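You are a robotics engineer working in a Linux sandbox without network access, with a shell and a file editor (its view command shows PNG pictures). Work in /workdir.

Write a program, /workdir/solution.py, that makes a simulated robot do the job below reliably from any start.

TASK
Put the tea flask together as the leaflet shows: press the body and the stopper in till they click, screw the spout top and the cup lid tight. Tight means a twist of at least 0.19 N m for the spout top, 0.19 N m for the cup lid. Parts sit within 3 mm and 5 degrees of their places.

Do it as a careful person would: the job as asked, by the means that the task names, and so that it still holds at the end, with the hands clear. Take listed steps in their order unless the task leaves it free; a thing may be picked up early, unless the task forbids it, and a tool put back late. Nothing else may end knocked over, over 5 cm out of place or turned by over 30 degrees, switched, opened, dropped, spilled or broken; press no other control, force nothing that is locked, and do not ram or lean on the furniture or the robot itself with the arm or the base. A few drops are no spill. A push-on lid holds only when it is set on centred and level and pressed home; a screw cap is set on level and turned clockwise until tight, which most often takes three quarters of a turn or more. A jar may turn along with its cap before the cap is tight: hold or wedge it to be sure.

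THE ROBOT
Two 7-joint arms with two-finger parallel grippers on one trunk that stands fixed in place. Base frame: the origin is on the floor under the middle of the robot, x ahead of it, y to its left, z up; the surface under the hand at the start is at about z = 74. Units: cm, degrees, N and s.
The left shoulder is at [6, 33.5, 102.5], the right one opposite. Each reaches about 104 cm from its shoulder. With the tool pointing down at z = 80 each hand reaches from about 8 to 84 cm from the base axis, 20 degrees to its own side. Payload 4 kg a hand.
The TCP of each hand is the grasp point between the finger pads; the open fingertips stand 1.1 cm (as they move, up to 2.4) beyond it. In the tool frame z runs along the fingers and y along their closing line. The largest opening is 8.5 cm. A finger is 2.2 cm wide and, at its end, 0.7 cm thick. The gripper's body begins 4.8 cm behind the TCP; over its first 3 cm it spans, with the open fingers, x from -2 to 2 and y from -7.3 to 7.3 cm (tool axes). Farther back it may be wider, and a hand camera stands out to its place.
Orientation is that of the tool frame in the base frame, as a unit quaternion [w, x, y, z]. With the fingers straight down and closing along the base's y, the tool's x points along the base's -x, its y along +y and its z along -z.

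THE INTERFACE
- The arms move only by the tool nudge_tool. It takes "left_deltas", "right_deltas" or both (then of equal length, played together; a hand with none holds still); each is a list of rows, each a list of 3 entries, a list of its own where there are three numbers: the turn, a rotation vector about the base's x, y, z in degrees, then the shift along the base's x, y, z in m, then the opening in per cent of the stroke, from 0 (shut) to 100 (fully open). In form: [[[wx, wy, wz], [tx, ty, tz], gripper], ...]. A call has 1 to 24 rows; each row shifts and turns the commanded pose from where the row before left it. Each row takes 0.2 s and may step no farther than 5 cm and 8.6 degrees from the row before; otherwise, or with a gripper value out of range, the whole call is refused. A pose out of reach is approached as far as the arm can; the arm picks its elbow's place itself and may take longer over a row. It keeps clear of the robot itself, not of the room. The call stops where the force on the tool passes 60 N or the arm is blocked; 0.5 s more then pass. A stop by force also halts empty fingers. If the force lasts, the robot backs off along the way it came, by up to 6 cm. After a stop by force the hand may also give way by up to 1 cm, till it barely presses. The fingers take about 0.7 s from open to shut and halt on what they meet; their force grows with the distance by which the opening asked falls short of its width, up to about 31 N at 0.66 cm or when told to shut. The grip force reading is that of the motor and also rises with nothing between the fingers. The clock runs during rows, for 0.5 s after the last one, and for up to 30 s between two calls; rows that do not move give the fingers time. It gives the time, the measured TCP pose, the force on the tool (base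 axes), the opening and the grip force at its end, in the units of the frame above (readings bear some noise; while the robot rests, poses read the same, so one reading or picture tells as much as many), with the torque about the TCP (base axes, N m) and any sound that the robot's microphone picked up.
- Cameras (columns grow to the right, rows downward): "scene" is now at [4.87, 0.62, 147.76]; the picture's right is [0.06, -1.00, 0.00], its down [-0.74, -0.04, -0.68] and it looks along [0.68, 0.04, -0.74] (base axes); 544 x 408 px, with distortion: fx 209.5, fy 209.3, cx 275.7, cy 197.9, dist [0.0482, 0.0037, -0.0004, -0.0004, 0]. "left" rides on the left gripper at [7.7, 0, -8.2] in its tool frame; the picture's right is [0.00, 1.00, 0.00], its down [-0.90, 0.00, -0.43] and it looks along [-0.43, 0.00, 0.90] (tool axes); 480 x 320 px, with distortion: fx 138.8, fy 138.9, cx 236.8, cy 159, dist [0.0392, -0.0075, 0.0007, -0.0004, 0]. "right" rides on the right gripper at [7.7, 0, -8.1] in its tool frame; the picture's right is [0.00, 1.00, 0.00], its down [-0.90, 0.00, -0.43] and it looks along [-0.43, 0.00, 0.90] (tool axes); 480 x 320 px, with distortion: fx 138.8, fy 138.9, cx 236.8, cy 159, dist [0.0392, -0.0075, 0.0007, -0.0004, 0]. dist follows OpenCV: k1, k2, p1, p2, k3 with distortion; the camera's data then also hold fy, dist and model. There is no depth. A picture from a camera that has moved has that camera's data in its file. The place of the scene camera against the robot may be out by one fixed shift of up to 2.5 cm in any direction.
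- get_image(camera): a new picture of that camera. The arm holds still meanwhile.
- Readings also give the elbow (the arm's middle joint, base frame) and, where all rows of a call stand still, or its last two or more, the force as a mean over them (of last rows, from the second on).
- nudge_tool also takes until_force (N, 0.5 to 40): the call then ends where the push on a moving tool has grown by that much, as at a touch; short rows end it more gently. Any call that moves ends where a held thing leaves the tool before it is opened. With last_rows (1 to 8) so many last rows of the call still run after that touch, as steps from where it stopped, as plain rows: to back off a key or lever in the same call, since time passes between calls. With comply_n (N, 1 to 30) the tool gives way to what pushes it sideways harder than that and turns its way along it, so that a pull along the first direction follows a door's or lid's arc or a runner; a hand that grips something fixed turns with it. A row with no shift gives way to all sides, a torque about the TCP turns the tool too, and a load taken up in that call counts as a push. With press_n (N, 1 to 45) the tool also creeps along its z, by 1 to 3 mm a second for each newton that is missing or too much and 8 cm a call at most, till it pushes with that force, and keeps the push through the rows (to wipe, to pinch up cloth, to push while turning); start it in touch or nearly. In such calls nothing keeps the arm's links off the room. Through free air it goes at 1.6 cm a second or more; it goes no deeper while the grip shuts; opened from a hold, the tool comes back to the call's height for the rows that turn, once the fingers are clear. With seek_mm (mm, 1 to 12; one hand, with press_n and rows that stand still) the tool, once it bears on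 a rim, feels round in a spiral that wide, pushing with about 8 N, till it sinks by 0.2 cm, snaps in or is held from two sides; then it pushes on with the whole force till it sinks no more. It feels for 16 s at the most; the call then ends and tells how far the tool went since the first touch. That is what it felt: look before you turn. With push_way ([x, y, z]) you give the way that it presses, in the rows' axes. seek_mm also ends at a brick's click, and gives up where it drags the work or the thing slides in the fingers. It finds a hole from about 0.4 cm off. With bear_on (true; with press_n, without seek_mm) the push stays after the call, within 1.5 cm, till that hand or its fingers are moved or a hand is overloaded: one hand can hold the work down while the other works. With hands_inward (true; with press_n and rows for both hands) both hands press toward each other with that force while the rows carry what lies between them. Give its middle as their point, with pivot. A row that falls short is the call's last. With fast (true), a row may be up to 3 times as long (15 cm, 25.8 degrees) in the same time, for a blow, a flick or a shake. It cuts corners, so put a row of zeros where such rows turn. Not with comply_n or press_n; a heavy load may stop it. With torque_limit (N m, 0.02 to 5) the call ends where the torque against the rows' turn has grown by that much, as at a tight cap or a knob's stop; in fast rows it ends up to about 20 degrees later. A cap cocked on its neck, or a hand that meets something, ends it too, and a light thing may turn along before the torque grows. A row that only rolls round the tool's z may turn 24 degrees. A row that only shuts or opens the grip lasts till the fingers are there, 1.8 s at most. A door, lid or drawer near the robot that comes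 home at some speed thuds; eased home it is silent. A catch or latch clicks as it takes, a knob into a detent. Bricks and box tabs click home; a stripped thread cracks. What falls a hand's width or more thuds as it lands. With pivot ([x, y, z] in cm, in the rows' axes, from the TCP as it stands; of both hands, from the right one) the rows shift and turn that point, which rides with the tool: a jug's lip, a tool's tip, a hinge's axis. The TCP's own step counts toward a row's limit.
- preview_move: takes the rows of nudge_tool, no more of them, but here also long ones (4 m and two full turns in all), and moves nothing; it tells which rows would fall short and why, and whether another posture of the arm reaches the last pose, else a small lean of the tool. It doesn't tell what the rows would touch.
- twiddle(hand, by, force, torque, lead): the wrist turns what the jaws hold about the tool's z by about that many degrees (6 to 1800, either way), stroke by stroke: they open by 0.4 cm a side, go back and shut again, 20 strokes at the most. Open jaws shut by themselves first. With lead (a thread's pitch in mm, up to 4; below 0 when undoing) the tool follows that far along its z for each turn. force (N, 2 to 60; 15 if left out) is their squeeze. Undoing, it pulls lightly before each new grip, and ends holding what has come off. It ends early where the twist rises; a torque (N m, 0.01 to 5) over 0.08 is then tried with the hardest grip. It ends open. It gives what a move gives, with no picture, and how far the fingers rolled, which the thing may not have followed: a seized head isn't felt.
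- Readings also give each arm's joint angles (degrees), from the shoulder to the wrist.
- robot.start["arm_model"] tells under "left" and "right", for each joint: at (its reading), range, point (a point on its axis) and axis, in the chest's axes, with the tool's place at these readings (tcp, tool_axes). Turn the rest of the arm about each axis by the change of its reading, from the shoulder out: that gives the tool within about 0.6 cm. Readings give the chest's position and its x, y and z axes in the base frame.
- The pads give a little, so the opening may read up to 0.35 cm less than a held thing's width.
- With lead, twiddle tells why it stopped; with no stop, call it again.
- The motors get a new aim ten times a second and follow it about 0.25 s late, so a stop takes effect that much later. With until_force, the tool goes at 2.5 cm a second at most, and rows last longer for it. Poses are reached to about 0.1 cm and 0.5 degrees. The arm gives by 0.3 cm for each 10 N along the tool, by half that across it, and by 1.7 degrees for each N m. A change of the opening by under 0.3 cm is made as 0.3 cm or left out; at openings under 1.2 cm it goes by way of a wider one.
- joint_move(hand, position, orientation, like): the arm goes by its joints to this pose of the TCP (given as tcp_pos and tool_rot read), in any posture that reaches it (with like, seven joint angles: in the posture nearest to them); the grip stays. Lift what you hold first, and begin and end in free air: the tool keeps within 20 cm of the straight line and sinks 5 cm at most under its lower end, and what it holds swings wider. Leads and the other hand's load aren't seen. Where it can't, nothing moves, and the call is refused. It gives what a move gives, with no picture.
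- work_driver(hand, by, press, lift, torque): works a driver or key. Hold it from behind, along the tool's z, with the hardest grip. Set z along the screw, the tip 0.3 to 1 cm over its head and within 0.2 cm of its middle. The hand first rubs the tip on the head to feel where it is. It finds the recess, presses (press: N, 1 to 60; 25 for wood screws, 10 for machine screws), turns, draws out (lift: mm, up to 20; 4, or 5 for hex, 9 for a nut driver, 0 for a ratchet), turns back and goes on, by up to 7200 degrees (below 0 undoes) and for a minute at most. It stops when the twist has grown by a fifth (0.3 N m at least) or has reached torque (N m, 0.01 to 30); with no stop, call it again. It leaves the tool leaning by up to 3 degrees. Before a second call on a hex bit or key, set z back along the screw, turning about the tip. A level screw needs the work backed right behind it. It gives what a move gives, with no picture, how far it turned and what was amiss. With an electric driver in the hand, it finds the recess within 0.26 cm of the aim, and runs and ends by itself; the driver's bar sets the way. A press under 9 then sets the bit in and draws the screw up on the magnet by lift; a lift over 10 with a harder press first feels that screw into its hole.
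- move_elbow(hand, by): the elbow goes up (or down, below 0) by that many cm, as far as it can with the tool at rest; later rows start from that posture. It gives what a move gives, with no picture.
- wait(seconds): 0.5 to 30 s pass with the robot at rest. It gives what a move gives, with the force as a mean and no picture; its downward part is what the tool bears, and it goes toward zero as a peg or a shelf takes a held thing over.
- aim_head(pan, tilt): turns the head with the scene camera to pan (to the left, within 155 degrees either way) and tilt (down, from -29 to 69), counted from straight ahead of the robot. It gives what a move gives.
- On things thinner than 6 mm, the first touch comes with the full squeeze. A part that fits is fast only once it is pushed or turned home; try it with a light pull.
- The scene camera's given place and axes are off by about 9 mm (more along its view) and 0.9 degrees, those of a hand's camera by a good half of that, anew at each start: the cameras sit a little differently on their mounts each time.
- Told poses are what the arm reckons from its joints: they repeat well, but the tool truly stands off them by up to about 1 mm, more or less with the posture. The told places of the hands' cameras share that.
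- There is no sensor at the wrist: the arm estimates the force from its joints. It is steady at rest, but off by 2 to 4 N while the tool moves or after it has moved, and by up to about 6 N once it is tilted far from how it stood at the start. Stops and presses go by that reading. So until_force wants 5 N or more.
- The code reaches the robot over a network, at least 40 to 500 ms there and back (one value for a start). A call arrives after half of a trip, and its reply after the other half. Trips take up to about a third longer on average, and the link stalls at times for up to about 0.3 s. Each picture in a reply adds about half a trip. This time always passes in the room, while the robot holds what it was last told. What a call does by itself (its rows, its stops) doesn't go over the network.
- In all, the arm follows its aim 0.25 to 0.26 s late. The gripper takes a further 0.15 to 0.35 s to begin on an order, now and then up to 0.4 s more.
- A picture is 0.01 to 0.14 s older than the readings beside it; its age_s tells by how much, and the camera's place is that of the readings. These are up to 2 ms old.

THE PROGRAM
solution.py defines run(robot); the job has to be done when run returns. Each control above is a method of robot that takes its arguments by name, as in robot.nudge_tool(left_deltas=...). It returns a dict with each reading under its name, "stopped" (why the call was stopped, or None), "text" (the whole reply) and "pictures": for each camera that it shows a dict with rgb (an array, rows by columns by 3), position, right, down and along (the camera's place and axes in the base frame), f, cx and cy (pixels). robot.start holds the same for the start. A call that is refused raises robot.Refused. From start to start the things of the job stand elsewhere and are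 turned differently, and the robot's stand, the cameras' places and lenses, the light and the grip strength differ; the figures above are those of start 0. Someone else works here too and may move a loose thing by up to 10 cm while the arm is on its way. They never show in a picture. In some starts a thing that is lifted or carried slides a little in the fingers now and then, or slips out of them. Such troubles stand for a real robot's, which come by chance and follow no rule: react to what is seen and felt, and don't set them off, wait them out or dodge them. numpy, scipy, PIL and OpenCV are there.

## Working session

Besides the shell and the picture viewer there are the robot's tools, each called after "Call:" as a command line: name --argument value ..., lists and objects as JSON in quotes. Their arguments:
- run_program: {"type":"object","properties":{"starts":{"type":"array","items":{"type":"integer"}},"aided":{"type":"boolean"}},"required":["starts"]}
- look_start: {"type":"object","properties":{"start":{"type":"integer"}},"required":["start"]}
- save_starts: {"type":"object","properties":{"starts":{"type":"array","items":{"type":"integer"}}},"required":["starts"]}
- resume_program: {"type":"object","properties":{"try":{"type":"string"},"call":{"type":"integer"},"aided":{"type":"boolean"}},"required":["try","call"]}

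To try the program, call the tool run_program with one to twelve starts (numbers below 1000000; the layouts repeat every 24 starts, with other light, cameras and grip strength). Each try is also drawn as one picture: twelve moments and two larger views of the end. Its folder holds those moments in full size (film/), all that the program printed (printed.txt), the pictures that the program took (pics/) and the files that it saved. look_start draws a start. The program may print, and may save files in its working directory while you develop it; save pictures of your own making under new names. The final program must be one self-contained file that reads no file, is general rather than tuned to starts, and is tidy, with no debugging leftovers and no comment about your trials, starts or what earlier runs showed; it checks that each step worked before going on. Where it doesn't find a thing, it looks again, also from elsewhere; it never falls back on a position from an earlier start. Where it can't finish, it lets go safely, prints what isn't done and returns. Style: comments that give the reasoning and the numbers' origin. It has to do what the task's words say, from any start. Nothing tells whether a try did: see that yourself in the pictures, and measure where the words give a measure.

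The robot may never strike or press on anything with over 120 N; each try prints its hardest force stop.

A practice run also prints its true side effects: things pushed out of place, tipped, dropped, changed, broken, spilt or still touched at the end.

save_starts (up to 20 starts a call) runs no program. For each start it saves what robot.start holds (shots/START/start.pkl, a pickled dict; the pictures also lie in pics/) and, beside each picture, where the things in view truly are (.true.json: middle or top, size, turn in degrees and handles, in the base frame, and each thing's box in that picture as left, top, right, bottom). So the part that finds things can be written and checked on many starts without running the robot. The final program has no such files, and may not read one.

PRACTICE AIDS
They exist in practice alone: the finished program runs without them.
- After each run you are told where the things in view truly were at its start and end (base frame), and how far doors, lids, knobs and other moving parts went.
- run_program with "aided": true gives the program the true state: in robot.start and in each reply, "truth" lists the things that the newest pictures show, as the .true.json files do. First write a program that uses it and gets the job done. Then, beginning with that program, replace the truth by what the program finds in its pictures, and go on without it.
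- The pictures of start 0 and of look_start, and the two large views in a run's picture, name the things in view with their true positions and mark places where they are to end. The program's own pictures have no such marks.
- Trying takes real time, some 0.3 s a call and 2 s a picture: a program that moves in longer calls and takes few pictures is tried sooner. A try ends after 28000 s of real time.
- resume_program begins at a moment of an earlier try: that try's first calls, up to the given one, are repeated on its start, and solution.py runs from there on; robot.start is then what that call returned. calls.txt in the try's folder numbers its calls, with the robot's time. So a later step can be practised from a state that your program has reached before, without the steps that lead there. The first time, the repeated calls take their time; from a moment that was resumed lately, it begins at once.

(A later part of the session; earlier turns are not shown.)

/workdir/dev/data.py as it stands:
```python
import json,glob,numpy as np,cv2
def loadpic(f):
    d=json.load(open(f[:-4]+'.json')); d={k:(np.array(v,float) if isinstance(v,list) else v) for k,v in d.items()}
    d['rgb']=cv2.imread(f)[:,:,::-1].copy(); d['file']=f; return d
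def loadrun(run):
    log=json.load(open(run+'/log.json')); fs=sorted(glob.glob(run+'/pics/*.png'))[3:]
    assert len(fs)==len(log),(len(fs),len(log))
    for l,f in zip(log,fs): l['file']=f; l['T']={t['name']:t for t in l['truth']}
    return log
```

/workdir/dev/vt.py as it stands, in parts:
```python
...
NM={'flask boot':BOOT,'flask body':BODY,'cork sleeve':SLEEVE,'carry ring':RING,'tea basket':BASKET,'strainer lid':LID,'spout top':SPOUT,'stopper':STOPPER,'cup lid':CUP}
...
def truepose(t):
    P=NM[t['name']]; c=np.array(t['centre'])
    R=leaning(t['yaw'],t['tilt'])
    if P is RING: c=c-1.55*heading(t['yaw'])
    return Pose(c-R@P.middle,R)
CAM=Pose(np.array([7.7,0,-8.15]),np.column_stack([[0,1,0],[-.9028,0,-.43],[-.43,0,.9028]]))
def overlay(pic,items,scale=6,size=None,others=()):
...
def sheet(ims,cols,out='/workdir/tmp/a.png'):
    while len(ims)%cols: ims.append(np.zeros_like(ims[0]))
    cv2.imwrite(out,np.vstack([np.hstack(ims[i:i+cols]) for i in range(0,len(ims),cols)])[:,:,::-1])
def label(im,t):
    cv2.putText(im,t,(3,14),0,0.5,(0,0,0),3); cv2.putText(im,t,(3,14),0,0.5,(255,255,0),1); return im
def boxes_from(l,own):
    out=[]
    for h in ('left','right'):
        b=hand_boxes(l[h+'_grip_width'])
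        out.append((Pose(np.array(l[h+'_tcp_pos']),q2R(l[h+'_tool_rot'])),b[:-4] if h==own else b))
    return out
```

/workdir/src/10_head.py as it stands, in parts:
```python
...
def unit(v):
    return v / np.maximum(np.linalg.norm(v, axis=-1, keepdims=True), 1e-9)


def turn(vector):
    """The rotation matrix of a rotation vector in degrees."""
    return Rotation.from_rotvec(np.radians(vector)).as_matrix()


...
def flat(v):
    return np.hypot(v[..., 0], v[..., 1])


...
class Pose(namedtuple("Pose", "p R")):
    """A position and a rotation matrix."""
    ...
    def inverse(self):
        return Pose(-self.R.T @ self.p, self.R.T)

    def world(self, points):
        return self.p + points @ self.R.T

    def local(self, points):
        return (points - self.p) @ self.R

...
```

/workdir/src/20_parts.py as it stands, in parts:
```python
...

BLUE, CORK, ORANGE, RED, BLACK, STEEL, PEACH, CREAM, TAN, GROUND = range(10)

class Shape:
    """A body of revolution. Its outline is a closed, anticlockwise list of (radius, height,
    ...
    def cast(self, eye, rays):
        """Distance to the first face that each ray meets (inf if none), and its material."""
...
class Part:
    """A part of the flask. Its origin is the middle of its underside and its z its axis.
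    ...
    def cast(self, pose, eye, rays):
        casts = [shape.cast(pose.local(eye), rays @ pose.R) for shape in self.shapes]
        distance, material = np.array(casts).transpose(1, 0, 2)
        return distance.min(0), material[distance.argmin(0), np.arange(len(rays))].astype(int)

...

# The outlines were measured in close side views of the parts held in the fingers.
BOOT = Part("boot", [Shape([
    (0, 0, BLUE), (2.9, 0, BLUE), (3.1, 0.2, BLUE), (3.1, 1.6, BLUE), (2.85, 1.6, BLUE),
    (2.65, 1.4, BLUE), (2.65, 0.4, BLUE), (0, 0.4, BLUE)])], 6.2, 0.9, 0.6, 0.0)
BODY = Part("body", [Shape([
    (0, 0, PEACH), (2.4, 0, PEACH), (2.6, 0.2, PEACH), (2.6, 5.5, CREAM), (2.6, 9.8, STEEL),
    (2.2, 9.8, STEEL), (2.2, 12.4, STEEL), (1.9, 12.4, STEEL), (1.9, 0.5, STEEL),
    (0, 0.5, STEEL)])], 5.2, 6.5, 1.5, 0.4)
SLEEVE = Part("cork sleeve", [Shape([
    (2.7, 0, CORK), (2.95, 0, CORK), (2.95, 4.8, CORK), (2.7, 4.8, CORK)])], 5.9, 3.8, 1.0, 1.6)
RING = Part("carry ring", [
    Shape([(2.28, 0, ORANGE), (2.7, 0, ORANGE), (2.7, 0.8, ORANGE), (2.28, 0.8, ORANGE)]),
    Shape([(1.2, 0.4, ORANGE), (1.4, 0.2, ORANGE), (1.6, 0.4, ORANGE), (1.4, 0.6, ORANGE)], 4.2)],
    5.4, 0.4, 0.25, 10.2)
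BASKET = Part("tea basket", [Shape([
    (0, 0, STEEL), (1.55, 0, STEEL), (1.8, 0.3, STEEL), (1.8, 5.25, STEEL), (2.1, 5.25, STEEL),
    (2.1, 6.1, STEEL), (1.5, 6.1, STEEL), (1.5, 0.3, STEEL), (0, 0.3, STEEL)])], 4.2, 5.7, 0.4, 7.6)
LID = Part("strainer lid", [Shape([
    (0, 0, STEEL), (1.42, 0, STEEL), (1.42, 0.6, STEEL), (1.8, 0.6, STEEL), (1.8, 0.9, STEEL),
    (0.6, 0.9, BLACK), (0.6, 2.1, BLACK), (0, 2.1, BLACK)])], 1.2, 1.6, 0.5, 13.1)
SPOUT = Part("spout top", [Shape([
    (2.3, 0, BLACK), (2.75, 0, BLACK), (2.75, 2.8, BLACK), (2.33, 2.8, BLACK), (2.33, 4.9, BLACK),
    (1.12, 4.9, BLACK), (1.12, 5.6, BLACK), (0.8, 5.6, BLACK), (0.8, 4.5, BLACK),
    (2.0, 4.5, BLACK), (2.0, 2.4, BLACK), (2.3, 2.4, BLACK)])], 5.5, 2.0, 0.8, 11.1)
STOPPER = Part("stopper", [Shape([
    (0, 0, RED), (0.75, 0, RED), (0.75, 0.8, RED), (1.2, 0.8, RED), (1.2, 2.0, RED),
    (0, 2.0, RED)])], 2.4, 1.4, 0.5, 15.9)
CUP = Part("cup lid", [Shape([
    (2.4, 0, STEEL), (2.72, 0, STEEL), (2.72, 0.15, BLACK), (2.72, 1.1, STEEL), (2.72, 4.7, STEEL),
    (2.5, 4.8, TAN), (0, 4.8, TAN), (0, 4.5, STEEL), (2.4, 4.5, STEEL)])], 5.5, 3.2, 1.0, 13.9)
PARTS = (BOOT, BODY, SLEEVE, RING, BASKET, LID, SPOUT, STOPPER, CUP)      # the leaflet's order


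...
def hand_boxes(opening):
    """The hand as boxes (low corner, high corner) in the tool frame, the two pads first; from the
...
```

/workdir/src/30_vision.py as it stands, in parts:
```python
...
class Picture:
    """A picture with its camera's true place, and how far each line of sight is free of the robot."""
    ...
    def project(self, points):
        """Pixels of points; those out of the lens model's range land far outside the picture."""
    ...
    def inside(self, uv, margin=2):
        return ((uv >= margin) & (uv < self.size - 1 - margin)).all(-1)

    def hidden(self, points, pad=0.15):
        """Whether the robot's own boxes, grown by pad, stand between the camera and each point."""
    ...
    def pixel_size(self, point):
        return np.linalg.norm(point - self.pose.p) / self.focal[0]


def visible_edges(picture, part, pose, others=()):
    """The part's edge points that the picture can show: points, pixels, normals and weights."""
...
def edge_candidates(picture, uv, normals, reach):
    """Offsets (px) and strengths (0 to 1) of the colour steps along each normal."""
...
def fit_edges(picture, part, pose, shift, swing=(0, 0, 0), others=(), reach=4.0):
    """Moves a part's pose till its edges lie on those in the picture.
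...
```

View /workdir/tmp/a.png

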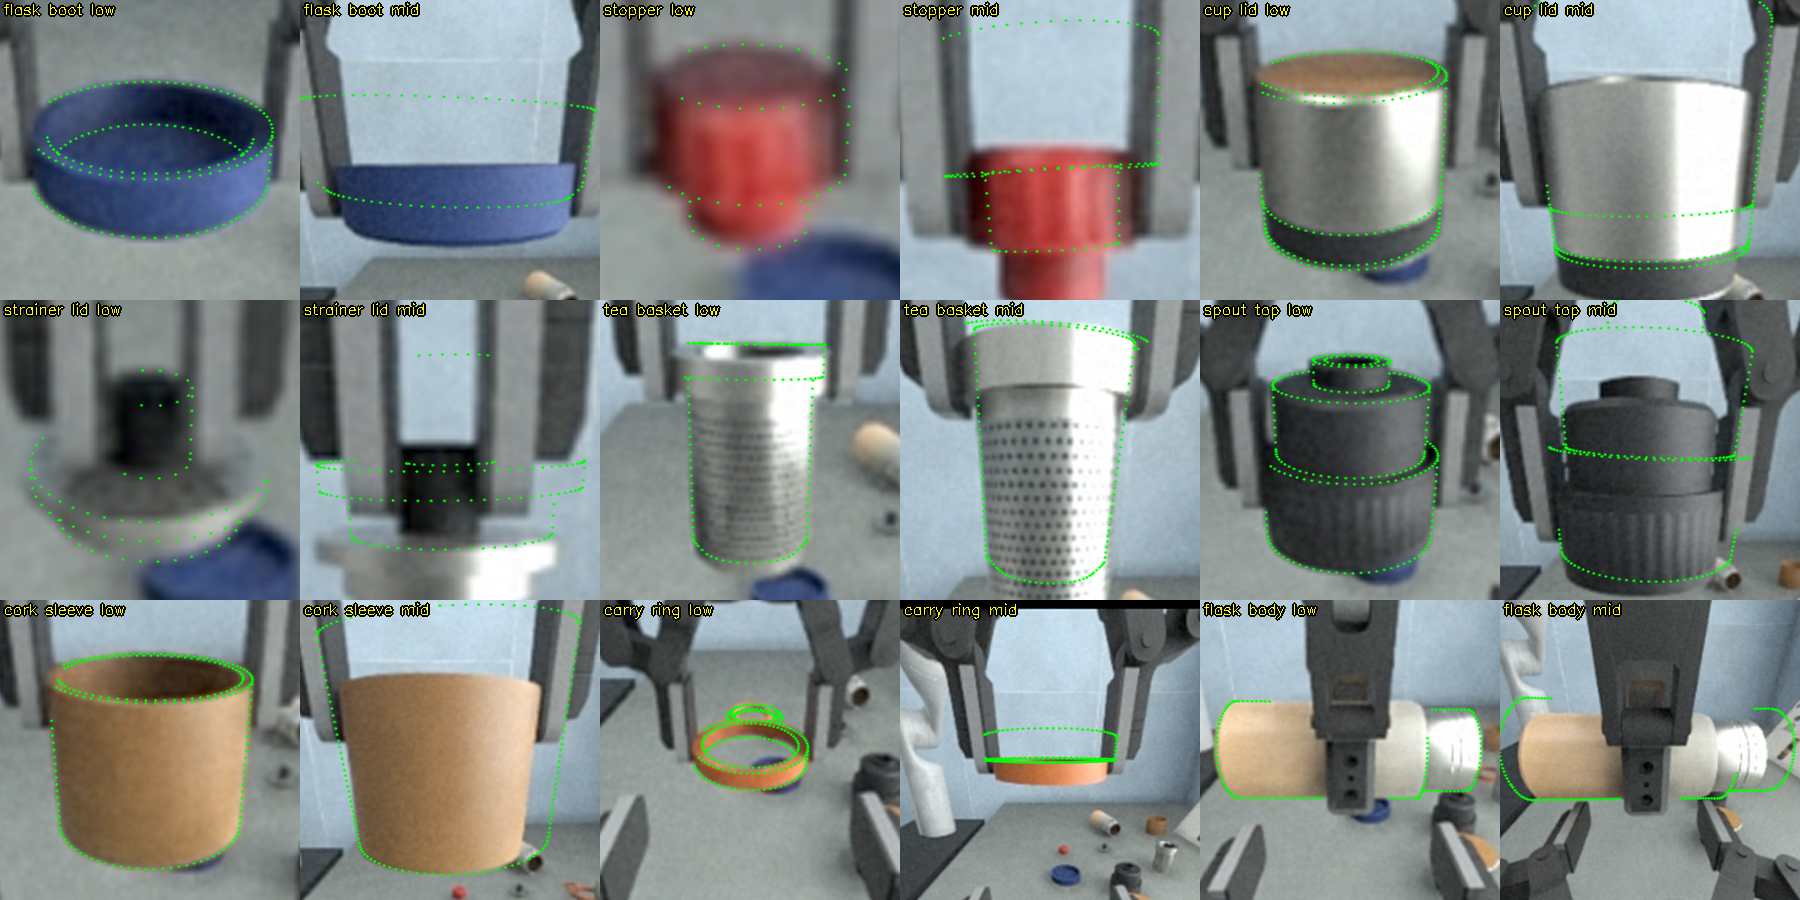

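```bash
cd /workdir; cat >> dev/vt.py <<'E'
import pickle,os
GW={'flask boot':6.2,'cork sleeve':5.9,'carry ring':5.4,'tea basket':4.2,'strainer lid':1.2,'spout top':5.5,'stopper':2.4,'cup lid':5.5,'flask body':5.2}
def corr(pic,c): pic.pose=pic.told@Pose(np.array(c[:3]),turn(np.array(c[3:])))
def entries(run):
    """(picture, list of (part, true pose, held), tag)"""
    out=[]
    for l in loadrun(run):
        shot=loadpic(l['file']); cam=l['cam']; tag=l['tag']; n,_,k=tag.rpartition(' ')
        held=n if k in('gripped','lifted','carried','mid','under') or (k in('low','high') and '015' in run) else None
        if 'left_tcp_pos' in l: bx=boxes_from(l,cam)
        else: bx=[]
        pic=Picture(cam,shot,bx); pic.file=l['file']
        if not bx and cam!='scene':
            w=GW[n]+(0 if held else 2) if n in GW else 8.5
            pic.robot_boxes=[(pic.told@CAM.inverse(),hand_boxes(min(w,8.5))[:-4])]
        items=[]
        for name,t in l['T'].items():
            if name not in NM: continue
            t=dict(t)
            if name=='flask body':
                if held==name and '015' in run: t['yaw']=0
                elif t['tilt']>45: t['yaw']=BODYYAW[run]
            elif t['tilt']>8: continue
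            elif t['tilt']<3: t['tilt']=0
            items.append((NM[name],truepose(t),held==name))
        out.append((pic,items,tag))
    return out
BODYYAW={}
for run in glob.glob('runs/01[35]_*'):
    s=int(run.split('start')[1])%24
    BODYYAW[run]=[t['yaw'] for t in json.load(open(f'shots/{s}/pics/000_scene.true.json'))['things'] if t['name']=='flask body'][0]
RUNS=sorted(BODYYAW)
E
cat > tmp/calib.py <<'E'
exec(open('/workdir/dev/vt.py').read())
CAL=pickle.load(open('tmp/cal.pkl','rb')) if os.path.exists('tmp/cal.pkl') else {}
for run in RUNS:
    E=entries(run)
    for cam in ('left','right','scene'):
        c=CAL.get((run,cam),np.zeros(6))
        for it in range(3 if (run,cam) not in CAL else 1):
            obs=[]
            for pic,items,tag in E:
                if pic.camera!=cam: continue
                corr(pic,c)
                for P,pose,held in items:
                    if P in (BODY,) or (held and (it<1 and (run,cam) not in CAL)): continue
                    m=pose.world(P.middle)
                    if not pic.inside(pic.project(m),10) or (cam!='scene' and np.linalg.norm(m-pic.pose.p)>40): continue
                    first=it==0 and (run,cam) not in CAL
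                    if first and P in(LID,BASKET,CUP): continue
                    f=fit_edges(pic,P,pose,(1,1,1) if cam!='scene' else (3,3,.1),(0,0,3),reach=10 if first else 4)
                    if f.match>0.5 and f.share>0.6:
                        Rc=pic.pose.R; cov=np.linalg.inv(Rc.T@f.information@Rc+np.eye(3)*1e-3)+np.eye(3)*0.05**2
                        v=pic.pose.local(f.pose.world(P.middle)); cov+=np.outer(v,v)*0.02**2
                        obs.append((pic.told.local(m),v,np.linalg.cholesky(np.linalg.inv(cov)).T))
            if not obs: continue
            A,V,Wt=[np.array(x) for x in zip(*obs)]
            def res(c): return np.r_[np.einsum('nij,nj->ni',Wt,(A-c[:3])@turn(c[3:])-V).ravel(),c[:3]/(1 if cam!='scene' else 2),c[3:]/1]
            c=least_squares(res,c,loss='cauchy').x
        CAL[run,cam]=c
        print(run,cam,len(obs),c.round(2),np.median(np.abs(res(c))).round(2),flush=True)
pickle.dump(CAL,open('tmp/cal.pkl','wb'))
E
time python tmp/calib.py
```

```text
runs/013_start1 left 4 [-0.1  -0.02 -0.61 -0.27  0.45  0.12] 0.19
runs/013_start1 right 166 [-0.    0.16 -0.41  0.49  0.55  0.31] 0.61
runs/013_start1 scene 8 [-0.46  1.54  0.77  0.1  -0.22 -0.2 ] 0.21
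runs/013_start10 left 15 [0.46 0.19 0.06 0.06 0.4  0.36] 0.22
runs/013_start10 right 67 [ 0.5   0.4   0.24 -0.29 -0.69 -0.22] 0.53
runs/013_start10 scene 7 [ 0.64  0.28  1.57 -0.03  0.18 -0.3 ] 0.17
runs/013_start11 left 43 [ 0.26  0.1   0.15 -0.3  -0.11 -0.29] 0.47
runs/013_start11 right 72 [ 0.4  -0.46 -0.17  0.16  0.17  0.34] 0.56
runs/013_start11 scene 8 [ 2.7   0.86  1.25  0.41 -0.6   1.15] 0.37
runs/013_start13 left 84 [-0.46 -0.1  -0.35  0.6  -0.28  0.14] 0.5
runs/013_start13 right 29 [-0.08  0.07 -0.07 -0.06  0.16  0.26] 0.54
runs/013_start13 scene 6 [-1.14 -0.44 -1.04 -0.18 -0.17  1.03] 0.3
runs/013_start14 left 29 [-0.67 -0.11 -0.17 -1.    0.31  0.16] 0.37
runs/013_start14 right 76 [-0.01  0.19 -0.67 -0.51  0.34  0.15] 0.69
runs/013_start14 scene 8 [-0.03  0.75  1.39  1.31 -0.12  0.77] 0.28
runs/013_start17 left 16 [-0.27  0.28  0.12  0.13 -0.54  0.27] 0.32
runs/013_start17 right 112 [-0.07 -0.15 -0.06 -0.2  -0.09 -0.21] 0.44
runs/013_start17 scene 8 [-1.41  0.21 -0.48  0.03 -0.95 -0.78] 0.16
runs/013_start18 left 42 [ 0.05 -0.13 -0.26 -0.13  0.3  -0.05] 0.35
runs/013_start18 right 63 [-0.38 -0.11 -0.27  0.16 -0.27 -0.22] 0.4
runs/013_start18 scene 7 [-1.21  0.89  1.13  0.29  0.47  0.41] 0.16
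runs/013_start2 left 37 [ 0.19  0.55 -0.04 -0.33  0.47  0.14] 0.31
runs/013_start2 right 60 [ 0.   -0.04  0.51 -0.42  0.01 -0.31] 0.43
runs/013_start2 scene 8 [ 1.59  1.31  0.08  0.43 -0.11 -0.3 ] 0.26
runs/013_start20 left 48 [ 0.32  0.25 -0.9   0.    0.74  0.14] 0.43
runs/013_start20 right 86 [-0.09 -0.74 -0.78  0.37  0.35  0.41] 0.48
runs/013_start20 scene 7 [-0.14  3.72  1.13  0.79  0.53 -0.12] 0.24
runs/013_start9 left 33 [ 0.2   0.68  0.26 -0.46 -0.29  0.29] 0.34
runs/013_start9 right 40 [-0.06  0.26  0.64  0.09 -0.24 -0.06] 0.3
runs/013_start9 scene 7 [ 0.64  0.14  1.63  0.19 -0.41  0.72] 0.16
runs/015_start31 left 97 [-0.2  -0.13 -0.99 -0.21  0.08 -0.19] 0.6
runs/015_start31 right 39 [ 0.3   0.02  0.06 -0.4   0.14 -0.24] 0.54
runs/015_start31 scene 12 [ 1.7  -0.77  1.64 -0.13  0.31 -0.27] 0.14
runs/015_start7 left 96 [-0.14 -0.12  0.94 -0.25 -0.13 -0.38] 0.61
runs/015_start7 right 42 [-0.02 -0.48 -1.39 -0.54  1.17  0.31] 0.73
runs/015_start7 scene 13 [-0.28  0.06  3.18 -0.58  0.35 -0.31] 0.18
real	0m50.555s
user	0m49.876s
sys	0m0.563s
```

```bash
cd /workdir; python tmp/calib.py > /dev/null; cat > tmp/prof.py <<'E'
exec(open('/workdir/dev/vt.py').read())
import collections
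CAL=pickle.load(open('tmp/cal.pkl','rb'))
acc=collections.defaultdict(list); show=collections.defaultdict(list)
for run in RUNS:
    for pic,items,tag in entries(run):
        if pic.camera=='scene': continue
        corr(pic,CAL[run,pic.camera])
        for P,pose,held in items:
            m=pose.world(P.middle)
            if not pic.inside(pic.project(m),5) or np.linalg.norm(m-pic.pose.p)>22: continue
            if P is BODY and not tag.startswith('flask body'): continue
            f=fit_edges(pic,P,pose,(.06,.06,.06) if P is not BODY else (.1,.1,.05),(.7,.7,1) if held else (0,0,1))
            if f.match<0.3: continue
            pts,uv,n,w,sh=visible_edges(pic,P,f.pose)
            off,st=edge_candidates(pic,uv,n,3.0); k=(st*np.exp(-.5*(off/2)**2)).argmax(1); i=np.arange(len(k)); o,s=off[i,k],st[i,k]
            loc=f.pose.local(pts)
            for si,S in enumerate(P.shapes):
                l=loc-S.offset; rz=np.c_[flat(l),l[:,2]]; rad=unit(l*[1,1,0])@f.pose.R.T
                Jr=((pic.project(pts+.01*rad)-uv)*n).sum(1)/.01; Jz=((pic.project(pts+.01*f.pose.R[:,2])-uv)*n).sum(1)/.01
                for j,c in enumerate(S.corner):
                    on=np.linalg.norm(rz-c,axis=1)<0.012
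                    sh_=((rz-c)@S.run[j])/(S.run[j]@S.run[j]); side=(np.abs((rz-c)@S.normal[j])<0.012)&(sh_>0)&(sh_<1)&(np.linalg.norm(rz[:,None]-S.corner,axis=2).min(1)>0.012)
                    acc[P.name,si,j,'c'].append(np.c_[Jr,Jz,o,s,w][on]); acc[P.name,si,j,'s'].append(np.c_[Jr,Jz,o,s,w][side])
            show[P.name].append((f.match,pic.file,pic.pose,f.pose,pic.robot_boxes,tag))
for P in PARTS:
    print(P.name,len(show[P.name]),np.percentile([s[0] for s in show[P.name]],[5,50]).round(2))
    for si,S in enumerate(P.shapes):
        for j,c in enumerate(S.corner):
            txt=''
            for kind in 'cs':
                A=np.vstack(acc[P.name,si,j,kind])
                if len(A)<30: continue
                d=least_squares(lambda d:np.r_[np.sqrt(A[:,3]*A[:,4])*(A[:,:2]@d-A[:,2]),d*30],[0,0],loss='cauchy',f_scale=0.7).x
                txt+=f'  {kind} n={len(A)} str={A[:,3].mean():.2f} d={d.round(2)}'
            if txt: print('   ',c,txt)
pickle.dump(dict(show),open('tmp/show.pkl','wb')) if 0 else None
import random; random.seed(1); ims=[]
for P in PARTS:
    for m,file,cp,pose,bx,tag in random.sample(show[P.name],4):
        pic=Picture('x',loadpic(file),bx); pic.pose=cp; ims.append(label(overlay(pic,[(P,pose)]),f'{m:.2f} {file[9:]}'))
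sheet(ims,6)
E
time python tmp/prof.py
```

```text
boot 76 [0.55 0.68]
    [2.9 0. ]   c n=213 str=0.95 d=[0.02 0.01]
    [3.1 0.2]   c n=1975 str=0.85 d=[-0.02 -0.01]  s n=815 str=0.72 d=[-0.  0.]
    [3.1 1.6]   c n=4808 str=0.75 d=[ 0.   -0.01]
    [2.85 1.6 ]   c n=113 str=0.82 d=[-0.07 -0.  ]
    [2.65 1.4 ]   c n=1848 str=0.73 d=[0.06 0.15]
    [2.65 0.4 ]   c n=2624 str=0.62 d=[ 0.04 -0.06]
body 59 [0.35 0.53]
    [2.4 0. ]   c n=986 str=0.67 d=[-0.01 -0.  ]  s n=108 str=0.79 d=[-0.02  0.02]
    [2.6 0.2]   c n=323 str=0.78 d=[-0.03  0.01]  s n=2188 str=0.79 d=[0. 0.]
    [2.6 5.5]   s n=1933 str=0.72 d=[0.01 0.  ]
    [2.6 9.8]   c n=1926 str=0.60 d=[-0.11 -0.04]
    [2.2 9.8]   c n=1048 str=0.63 d=[ 0.   -0.03]  s n=1131 str=0.53 d=[0.01 0.  ]
    [ 2.2 12.4]   c n=2701 str=0.63 d=[-0.06  0.  ]
    [ 1.9 12.4]   c n=2030 str=0.73 d=[0.07 0.01]
cork sleeve 100 [0.43 0.55]
    [2.7 0. ]   c n=2917 str=0.62 d=[-0.    0.01]
    [2.95 0.  ]   c n=2848 str=0.60 d=[-0.01 -0.01]  s n=3687 str=0.66 d=[0. 0.]
    [2.95 4.8 ]   c n=6243 str=0.70 d=[ 0.   -0.01]
    [2.7 4.8]   c n=6344 str=0.82 d=[-0.01 -0.01]
carry ring 70 [0.43 0.53]
    [2.28 0.  ]   c n=2575 str=0.82 d=[0.03 0.01]
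    [2.7 0. ]   c n=1892 str=0.83 d=[-0.02 -0.  ]  s n=401 str=0.87 d=[ 0.01 -0.  ]
    [2.7 0.8]   c n=4397 str=0.79 d=[ 0.   -0.01]
    [2.28 0.8 ]   c n=4266 str=0.82 d=[ 0.02 -0.02]
    [1.2 0.4]   c n=1983 str=0.79 d=[-0.01 -0.01]
    [1.4 0.2]   c n=227 str=0.82 d=[0.   0.02]
    [1.6 0.4]   c n=2110 str=0.53 d=[-0.12 -0.01]  s n=76 str=0.70 d=[-0.  -0.2]
    [1.4 0.6]   c n=2331 str=0.72 d=[-0.04 -0.09]
tea basket 93 [0.35 0.49]
    [1.55 0.  ]   c n=110 str=0.67 d=[-0.08 -0.01]  s n=32 str=0.65 d=[-0.02  0.01]
    [1.8 0.3]   c n=1696 str=0.35 d=[-0.04 -0.11]  s n=2240 str=0.44 d=[-0.05  0.  ]
    [1.8  5.25]   c n=70 str=0.78 d=[0.02 0.02]
    [2.1  5.25]   c n=1887 str=0.52 d=[-0.02 -0.05]  s n=384 str=0.78 d=[-0.  0.]
    [2.1 6.1]   c n=3845 str=0.75 d=[0.01 0.01]
    [1.5 6.1]   c n=3039 str=0.95 d=[-0.   -0.02]
    [1.5 0.3]   c n=319 str=0.57 d=[0.02 0.01]
strainer lid 83 [0.39 0.57]
    [1.42 0.  ]   c n=240 str=0.81 d=[-0.06  0.02]  s n=32 str=0.84 d=[-0.02  0.  ]
    [1.42 0.6 ]   c n=46 str=0.70 d=[-0.01  0.  ]
    [1.8 0.6]   c n=1577 str=0.82 d=[-0.02  0.  ]  s n=203 str=0.83 d=[0.01 0.  ]
    [1.8 0.9]   c n=2761 str=0.78 d=[ 0.03 -0.04]
    [0.6 0.9]   c n=474 str=0.91 d=[-0.02 -0.02]  s n=422 str=0.92 d=[-0.02  0.  ]
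    [0.6 2.1]   c n=960 str=0.85 d=[-0.04 -0.08]
spout top 140 [0.46 0.56]
    [2.3 0. ]   c n=376 str=0.65 d=[ 0.03 -0.01]
    [2.75 0.  ]   c n=3977 str=0.89 d=[-0.03 -0.01]  s n=3022 str=0.86 d=[0.02 0.  ]
    [2.75 2.8 ]   c n=5079 str=0.70 d=[-0.01  0.  ]
    [2.33 2.8 ]   c n=3672 str=0.50 d=[0.   0.01]  s n=2577 str=0.78 d=[0.03 0.  ]
    [2.33 4.9 ]   c n=7569 str=0.80 d=[ 0.   -0.03]
    [1.12 4.9 ]   c n=1963 str=0.63 d=[0.02 0.1 ]  s n=924 str=0.51 d=[0.05 0.  ]
    [1.12 5.6 ]   c n=3654 str=0.62 d=[0.06 0.04]
    [0.8 5.6]   c n=2659 str=0.90 d=[-0.01 -0.01]
    [0.8 4.5]   c n=815 str=0.70 d=[ 0.16 -0.19]
    [2.  2.4]   c n=166 str=0.56 d=[ 0.87 -1.07]
stopper 62 [0.32 0.51]
    [0.75 0.  ]   c n=240 str=0.84 d=[-0.06  0.02]  s n=47 str=0.88 d=[-0.  0.]
    [1.2 0.8]   c n=782 str=0.83 d=[-0.06  0.  ]  s n=351 str=0.82 d=[0. 0.]
    [1.2 2. ]   c n=1560 str=0.80 d=[-0.01 -0.05]
cup lid 111 [0.35 0.55]
    [2.4 0. ]   c n=160 str=0.92 d=[-0.04 -0.01]
    [2.72 0.  ]   c n=3025 str=0.85 d=[0.01 0.05]  s n=213 str=0.54 d=[0.03 0.  ]
    [2.72 0.15]   c n=2922 str=0.84 d=[ 0.02 -0.04]  s n=982 str=0.46 d=[0.01 0.  ]
    [2.72 1.1 ]   c n=2919 str=0.77 d=[-0.01  0.01]  s n=2885 str=0.66 d=[-0.03  0.  ]
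    [2.72 4.7 ]   c n=6534 str=0.78 d=[-0.02 -0.01]
    [2.5 4.8]   c n=6607 str=0.74 d=[0.03 0.02]
real	0m15.607s
user	0m15.603s
sys	0m0.168s
```

View /workdir/tmp/a.png

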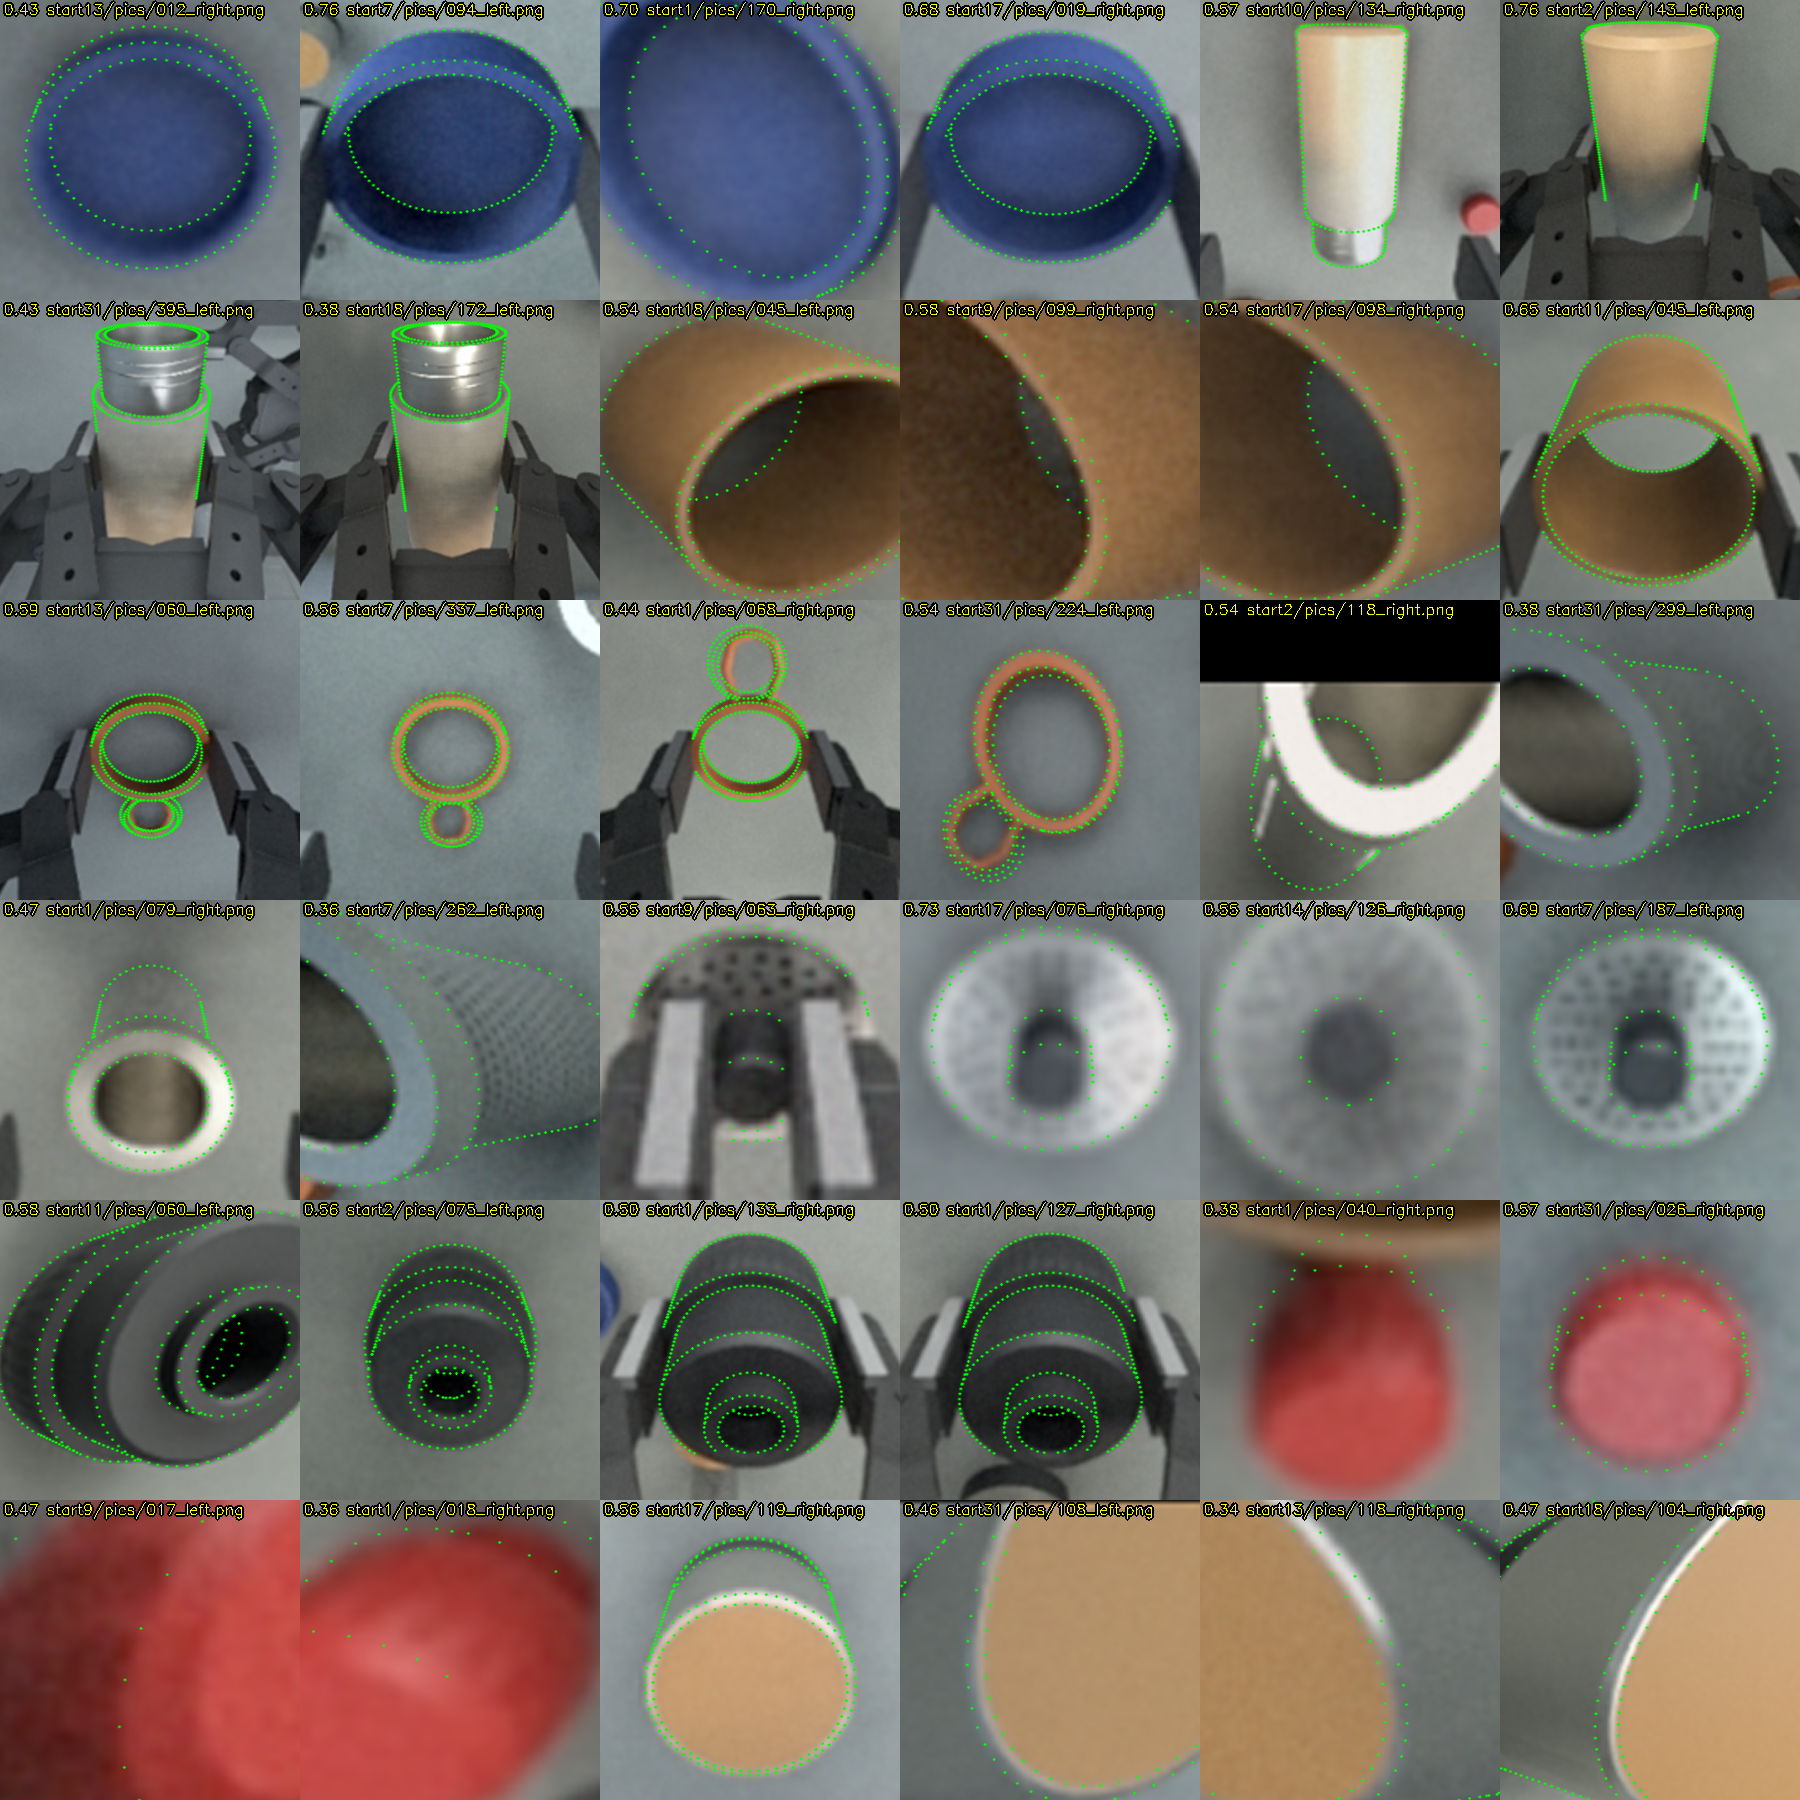

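```bash
cd /workdir; python - <<'E'
import re
s=open('src/20_parts.py').read()
a=s.index('# The outlines were measured'); b=s.index('PARTS = (')
s=s[:a]+'''# The outlines were measured in close side views of the parts held in the fingers.
BOOT = Part("boot", [Shape([
    (0, 0, BLUE), (2.9, 0, BLUE), (3.1, 0.2, BLUE), (3.1, 1.6, BLUE), (2.8, 1.6, BLUE),
    (2.68, 1.5, BLUE), (2.68, 0.4, BLUE), (0, 0.4, BLUE)])], 6.2, 0.9, 0.6, 0.0)
BODY = Part("body", [Shape([
    (0, 0, PEACH), (2.4, 0, PEACH), (2.6, 0.2, PEACH), (2.6, 5.0, CREAM), (2.6, 9.6, CREAM),
    (2.45, 9.8, CREAM), (2.2, 9.8, STEEL), (2.2, 12.3, STEEL), (2.12, 12.4, STEEL),
    (1.95, 12.4, STEEL), (1.95, 0.5, STEEL), (0, 0.5, STEEL)])], 5.2, 6.5, 1.5, 0.4)
SLEEVE = Part("cork sleeve", [Shape([
    (2.7, 0, CORK), (2.95, 0, CORK), (2.95, 4.8, CORK), (2.7, 4.8, CORK)])], 5.9, 3.8, 1.0, 1.6)
RING = Part("carry ring", [
    Shape([(2.3, 0, ORANGE), (2.7, 0, ORANGE), (2.7, 0.8, ORANGE), (2.3, 0.8, ORANGE)]),
    Shape([(1.17, 0.4, ORANGE), (1.34, 0.22, ORANGE), (1.52, 0.4, ORANGE), (1.34, 0.58, ORANGE)],
          4.17)], 5.4, 0.4, 0.25, 10.2)
BASKET = Part("tea basket", [Shape([
    (0, 0, STEEL), (1.5, 0, STEEL), (1.75, 0.25, STEEL), (1.75, 5.2, STEEL), (2.1, 5.2, STEEL),
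    (2.1, 6.1, STEEL), (1.5, 6.1, HOLLOW), (1.5, 0.3, HOLLOW), (0, 0.3, STEEL)])],
    4.2, 5.7, 0.4, 7.6)
LID = Part("strainer lid", [Shape([
    (0, 0, STEEL), (1.4, 0, STEEL), (1.4, 0.6, STEEL), (1.8, 0.6, STEEL), (1.8, 0.88, STEEL),
    (0.58, 0.88, BLACK), (0.58, 2.05, BLACK), (0, 2.05, BLACK)])], 1.2, 1.6, 0.5, 13.1)
SPOUT = Part("spout top", [Shape([
    (2.33, 0, BLACK), (2.73, 0, BLACK), (2.75, 2.8, BLACK), (2.35, 2.8, BLACK), (2.35, 4.85, BLACK),
    (2.2, 5.0, BLACK), (1.18, 5.0, BLACK), (1.18, 5.6, BLACK), (0.8, 5.6, BLACK), (0.8, 4.4, BLACK),
    (2.25, 4.4, BLACK)])], 5.5, 2.0, 0.8, 11.1)
STOPPER = Part("stopper", [Shape([
    (0, 0, RED), (0.68, 0, RED), (0.75, 0.08, RED), (0.75, 0.8, RED), (1.2, 0.8, RED),
    (1.2, 1.9, RED), (1.1, 2.0, RED), (0, 2.0, RED)])], 2.4, 1.4, 0.5, 15.9)
CUP = Part("cup lid", [Shape([
    (2.38, 0, STEEL), (2.68, 0, STEEL), (2.74, 0.13, BLACK), (2.72, 1.1, STEEL), (2.7, 4.68, STEEL),
    (2.53, 4.8, TAN), (0, 4.8, TAN), (0, 4.5, HOLLOW), (2.38, 4.5, HOLLOW)])], 5.5, 3.2, 1.0, 13.9)
'''+s[b:]
s=s.replace("BLUE, CORK, ORANGE, RED, BLACK, STEEL, PEACH, CREAM, TAN, GROUND = range(10)","BLUE, CORK, ORANGE, RED, BLACK, STEEL, HOLLOW, PEACH, CREAM, TAN, GROUND = range(11)")
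s=s.replace("(1.95, 12.4, STEEL), (1.95, 0.5, STEEL), (0, 0.5, STEEL)","(1.95, 12.4, HOLLOW), (1.95, 0.5, HOLLOW), (0, 0.5, STEEL)")
open('src/20_parts.py','w').write(s)
s=open('src/30_vision.py').read()
s=s.replace("return np.linalg.norm(point - self.pose.p) / self.focal[0]","return max(self.pose.local(point)[2], 3.0) / self.focal[0]")
open('src/30_vision.py','w').write(s)
E
python tmp/calib.py >/dev/null; cat > tmp/col.py <<'E'
exec(open('/workdir/dev/vt.py').read())
import collections
CAL=pickle.load(open('tmp/cal.pkl','rb'))
def shading(pic):
    G=np.stack(np.meshgrid(np.arange(30,90,1.5),np.arange(-50,45,1.5),[TABLE]),-1).reshape(-1,3)
    uv=pic.project(G); ok=pic.inside(uv); G,uv=G[ok],uv[ok]; uv=uv[~pic.hidden(G,.8)]
    if len(uv)<30: return None
    L=np.log(cv2.GaussianBlur(pic.rgb,(0,0),0.6)+6); c=L[uv[:,1].astype(int),uv[:,0].astype(int)]
    med=np.median(c,0); return L-med,c-med
acc=collections.defaultdict(list); rng=np.random.default_rng(0)
B=np.array([[1/3,1/3,1/3],[1,-1,0],[0,1,-1]]).T
for run in RUNS:
    for pic,items,tag in entries(run):
        corr(pic,CAL[run,pic.camera])
        if any(h for _,_,h in items) and '015' in run: continue
        s=shading(pic)
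        if s is None: continue
        L,c=s; acc[GROUND,pic.camera=='scene'].append(c[rng.integers(len(c),size=40)]@B)
        for P,pose,held in items:
            m=pose.world(P.middle)
            if not pic.inside(pic.project(m),5) or (pic.camera!='scene' and np.linalg.norm(m-pic.pose.p)>40): continue
            f=fit_edges(pic,P,pose,(.1,.1,.05) if pic.camera!='scene' else (.4,.4,.01))
            if f.match<0.35 or f.share<.6: continue
            q=f.pose.world(P.middle+(rng.random((400,3))-.5)*[2*P.radius,2*P.radius,P.height]); rays=unit(q-pic.pose.p)
            d,mat=P.cast(f.pose,pic.pose.p,rays); ok=np.isfinite(d); pts=pic.pose.p+rays[ok]*d[ok,None]; mat=mat[ok]
            uv=pic.project(pts); ok=pic.inside(uv)&~pic.hidden(pts,.3); uv=np.rint(uv[ok]).astype(int); mat=mat[ok]
            for k in set(mat): acc[k,pic.camera=='scene'].append(L[uv[mat==k,1],uv[mat==k,0]][:80]@B)
names='BLUE CORK ORANGE RED BLACK STEEL HOLLOW PEACH CREAM TAN GROUND'.split()
ims=[]
for k in range(11):
    im=np.full((300,600,3),255,np.uint8)
    for sc in (False,True):
        A=np.vstack(acc[k,sc]); p=np.percentile(A,[10,50,90],axis=0).round(2)
        print(names[k],'scene' if sc else 'hand ',len(A),p.T.tolist())
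        for a in A[rng.integers(len(A),size=3000 if not sc else 500)]:
            cv2.circle(im,(int(90+a[1]*140),int(150-a[2]*140)),0,(255,0,0) if sc else (0,0,0),-1); cv2.circle(im,(int(480+a[0]*80),int(150-(a[1]+a[2])*90)),0,(255,0,0) if sc else (0,0,0),-1)
    cv2.line(im,(0,150),(600,150),(0,200,0)); cv2.line(im,(90,0),(90,300),(0,200,0)); cv2.line(im,(480,0),(480,300),(0,200,0))
    ims.append(label(im,names[k]))
sheet(ims,3); pickle.dump(dict(acc),open('tmp/col.pkl','wb'))
E
time python tmp/col.py
```

```text
BLUE hand  17895 [[-1.16, -0.64, -0.35], [-0.29, -0.2, -0.13], [-0.61, -0.52, -0.42]]
BLUE scene 1120 [[-1.02, -0.6, -0.34], [-0.21, -0.14, -0.06], [-0.51, -0.43, -0.22]]
CORK hand  15680 [[-1.37, -0.71, -0.17], [0.25, 0.35, 0.4], [0.22, 0.39, 0.47]]
CORK scene 1120 [[-1.38, -0.89, -0.48], [0.19, 0.34, 0.42], [0.16, 0.37, 0.49]]
ORANGE hand  15253 [[-0.8, -0.28, -0.01], [0.4, 0.55, 0.69], [0.19, 0.34, 0.54]]
ORANGE scene 1120 [[-0.61, -0.39, -0.18], [0.23, 0.34, 0.42], [0.09, 0.14, 0.21]]
RED hand  17600 [[-0.84, -0.33, -0.04], [0.62, 0.97, 1.2], [-0.02, 0.01, 0.04]]
RED scene 1120 [[-0.74, -0.3, 0.15], [0.32, 0.6, 0.89], [-0.03, -0.0, 0.02]]
BLACK hand  35802 [[-1.46, -0.91, -0.43], [-0.04, -0.0, 0.03], [-0.09, -0.05, -0.01]]
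BLACK scene 2205 [[-1.51, -0.71, 0.16], [-0.03, 0.0, 0.03], [-0.07, -0.03, 0.01]]
STEEL hand  46462 [[-0.44, -0.13, 0.45], [-0.02, 0.01, 0.06], [-0.04, 0.01, 0.06]]
STEEL scene 3893 [[-0.56, -0.21, 0.59], [-0.0, 0.02, 0.08], [-0.03, 0.02, 0.07]]
HOLLOW hand  9461 [[-1.26, -0.62, -0.14], [0.03, 0.07, 0.12], [0.02, 0.11, 0.18]]
HOLLOW scene 963 [[-1.01, -0.47, 0.31], [0.02, 0.06, 0.1], [-0.01, 0.05, 0.12]]
PEACH hand  3709 [[-0.03, 0.33, 0.53], [0.08, 0.2, 0.23], [0.11, 0.19, 0.24]]
PEACH scene 800 [[-0.17, 0.19, 0.43], [0.15, 0.21, 0.24], [0.15, 0.2, 0.24]]
CREAM hand  5115 [[-0.38, 0.16, 0.46], [0.03, 0.06, 0.12], [0.0, 0.06, 0.12]]
CREAM scene 800 [[-0.26, 0.16, 0.42], [0.05, 0.07, 0.13], [0.02, 0.07, 0.13]]
TAN hand  15108 [[-0.26, 0.07, 0.25], [0.28, 0.33, 0.36], [0.26, 0.38, 0.47]]
TAN scene 1120 [[0.1, 0.2, 0.32], [0.17, 0.26, 0.31], [0.13, 0.23, 0.3]]
GROUND hand  21120 [[-0.36, -0.0, 0.24], [-0.03, -0.01, 0.02], [-0.02, -0.0, 0.02]]
GROUND scene 560 [[-0.36, -0.04, 0.27], [-0.02, -0.0, 0.03], [-0.02, -0.01, 0.01]]
real	0m30.188s
user	0m30.074s
sys	0m0.264s
```

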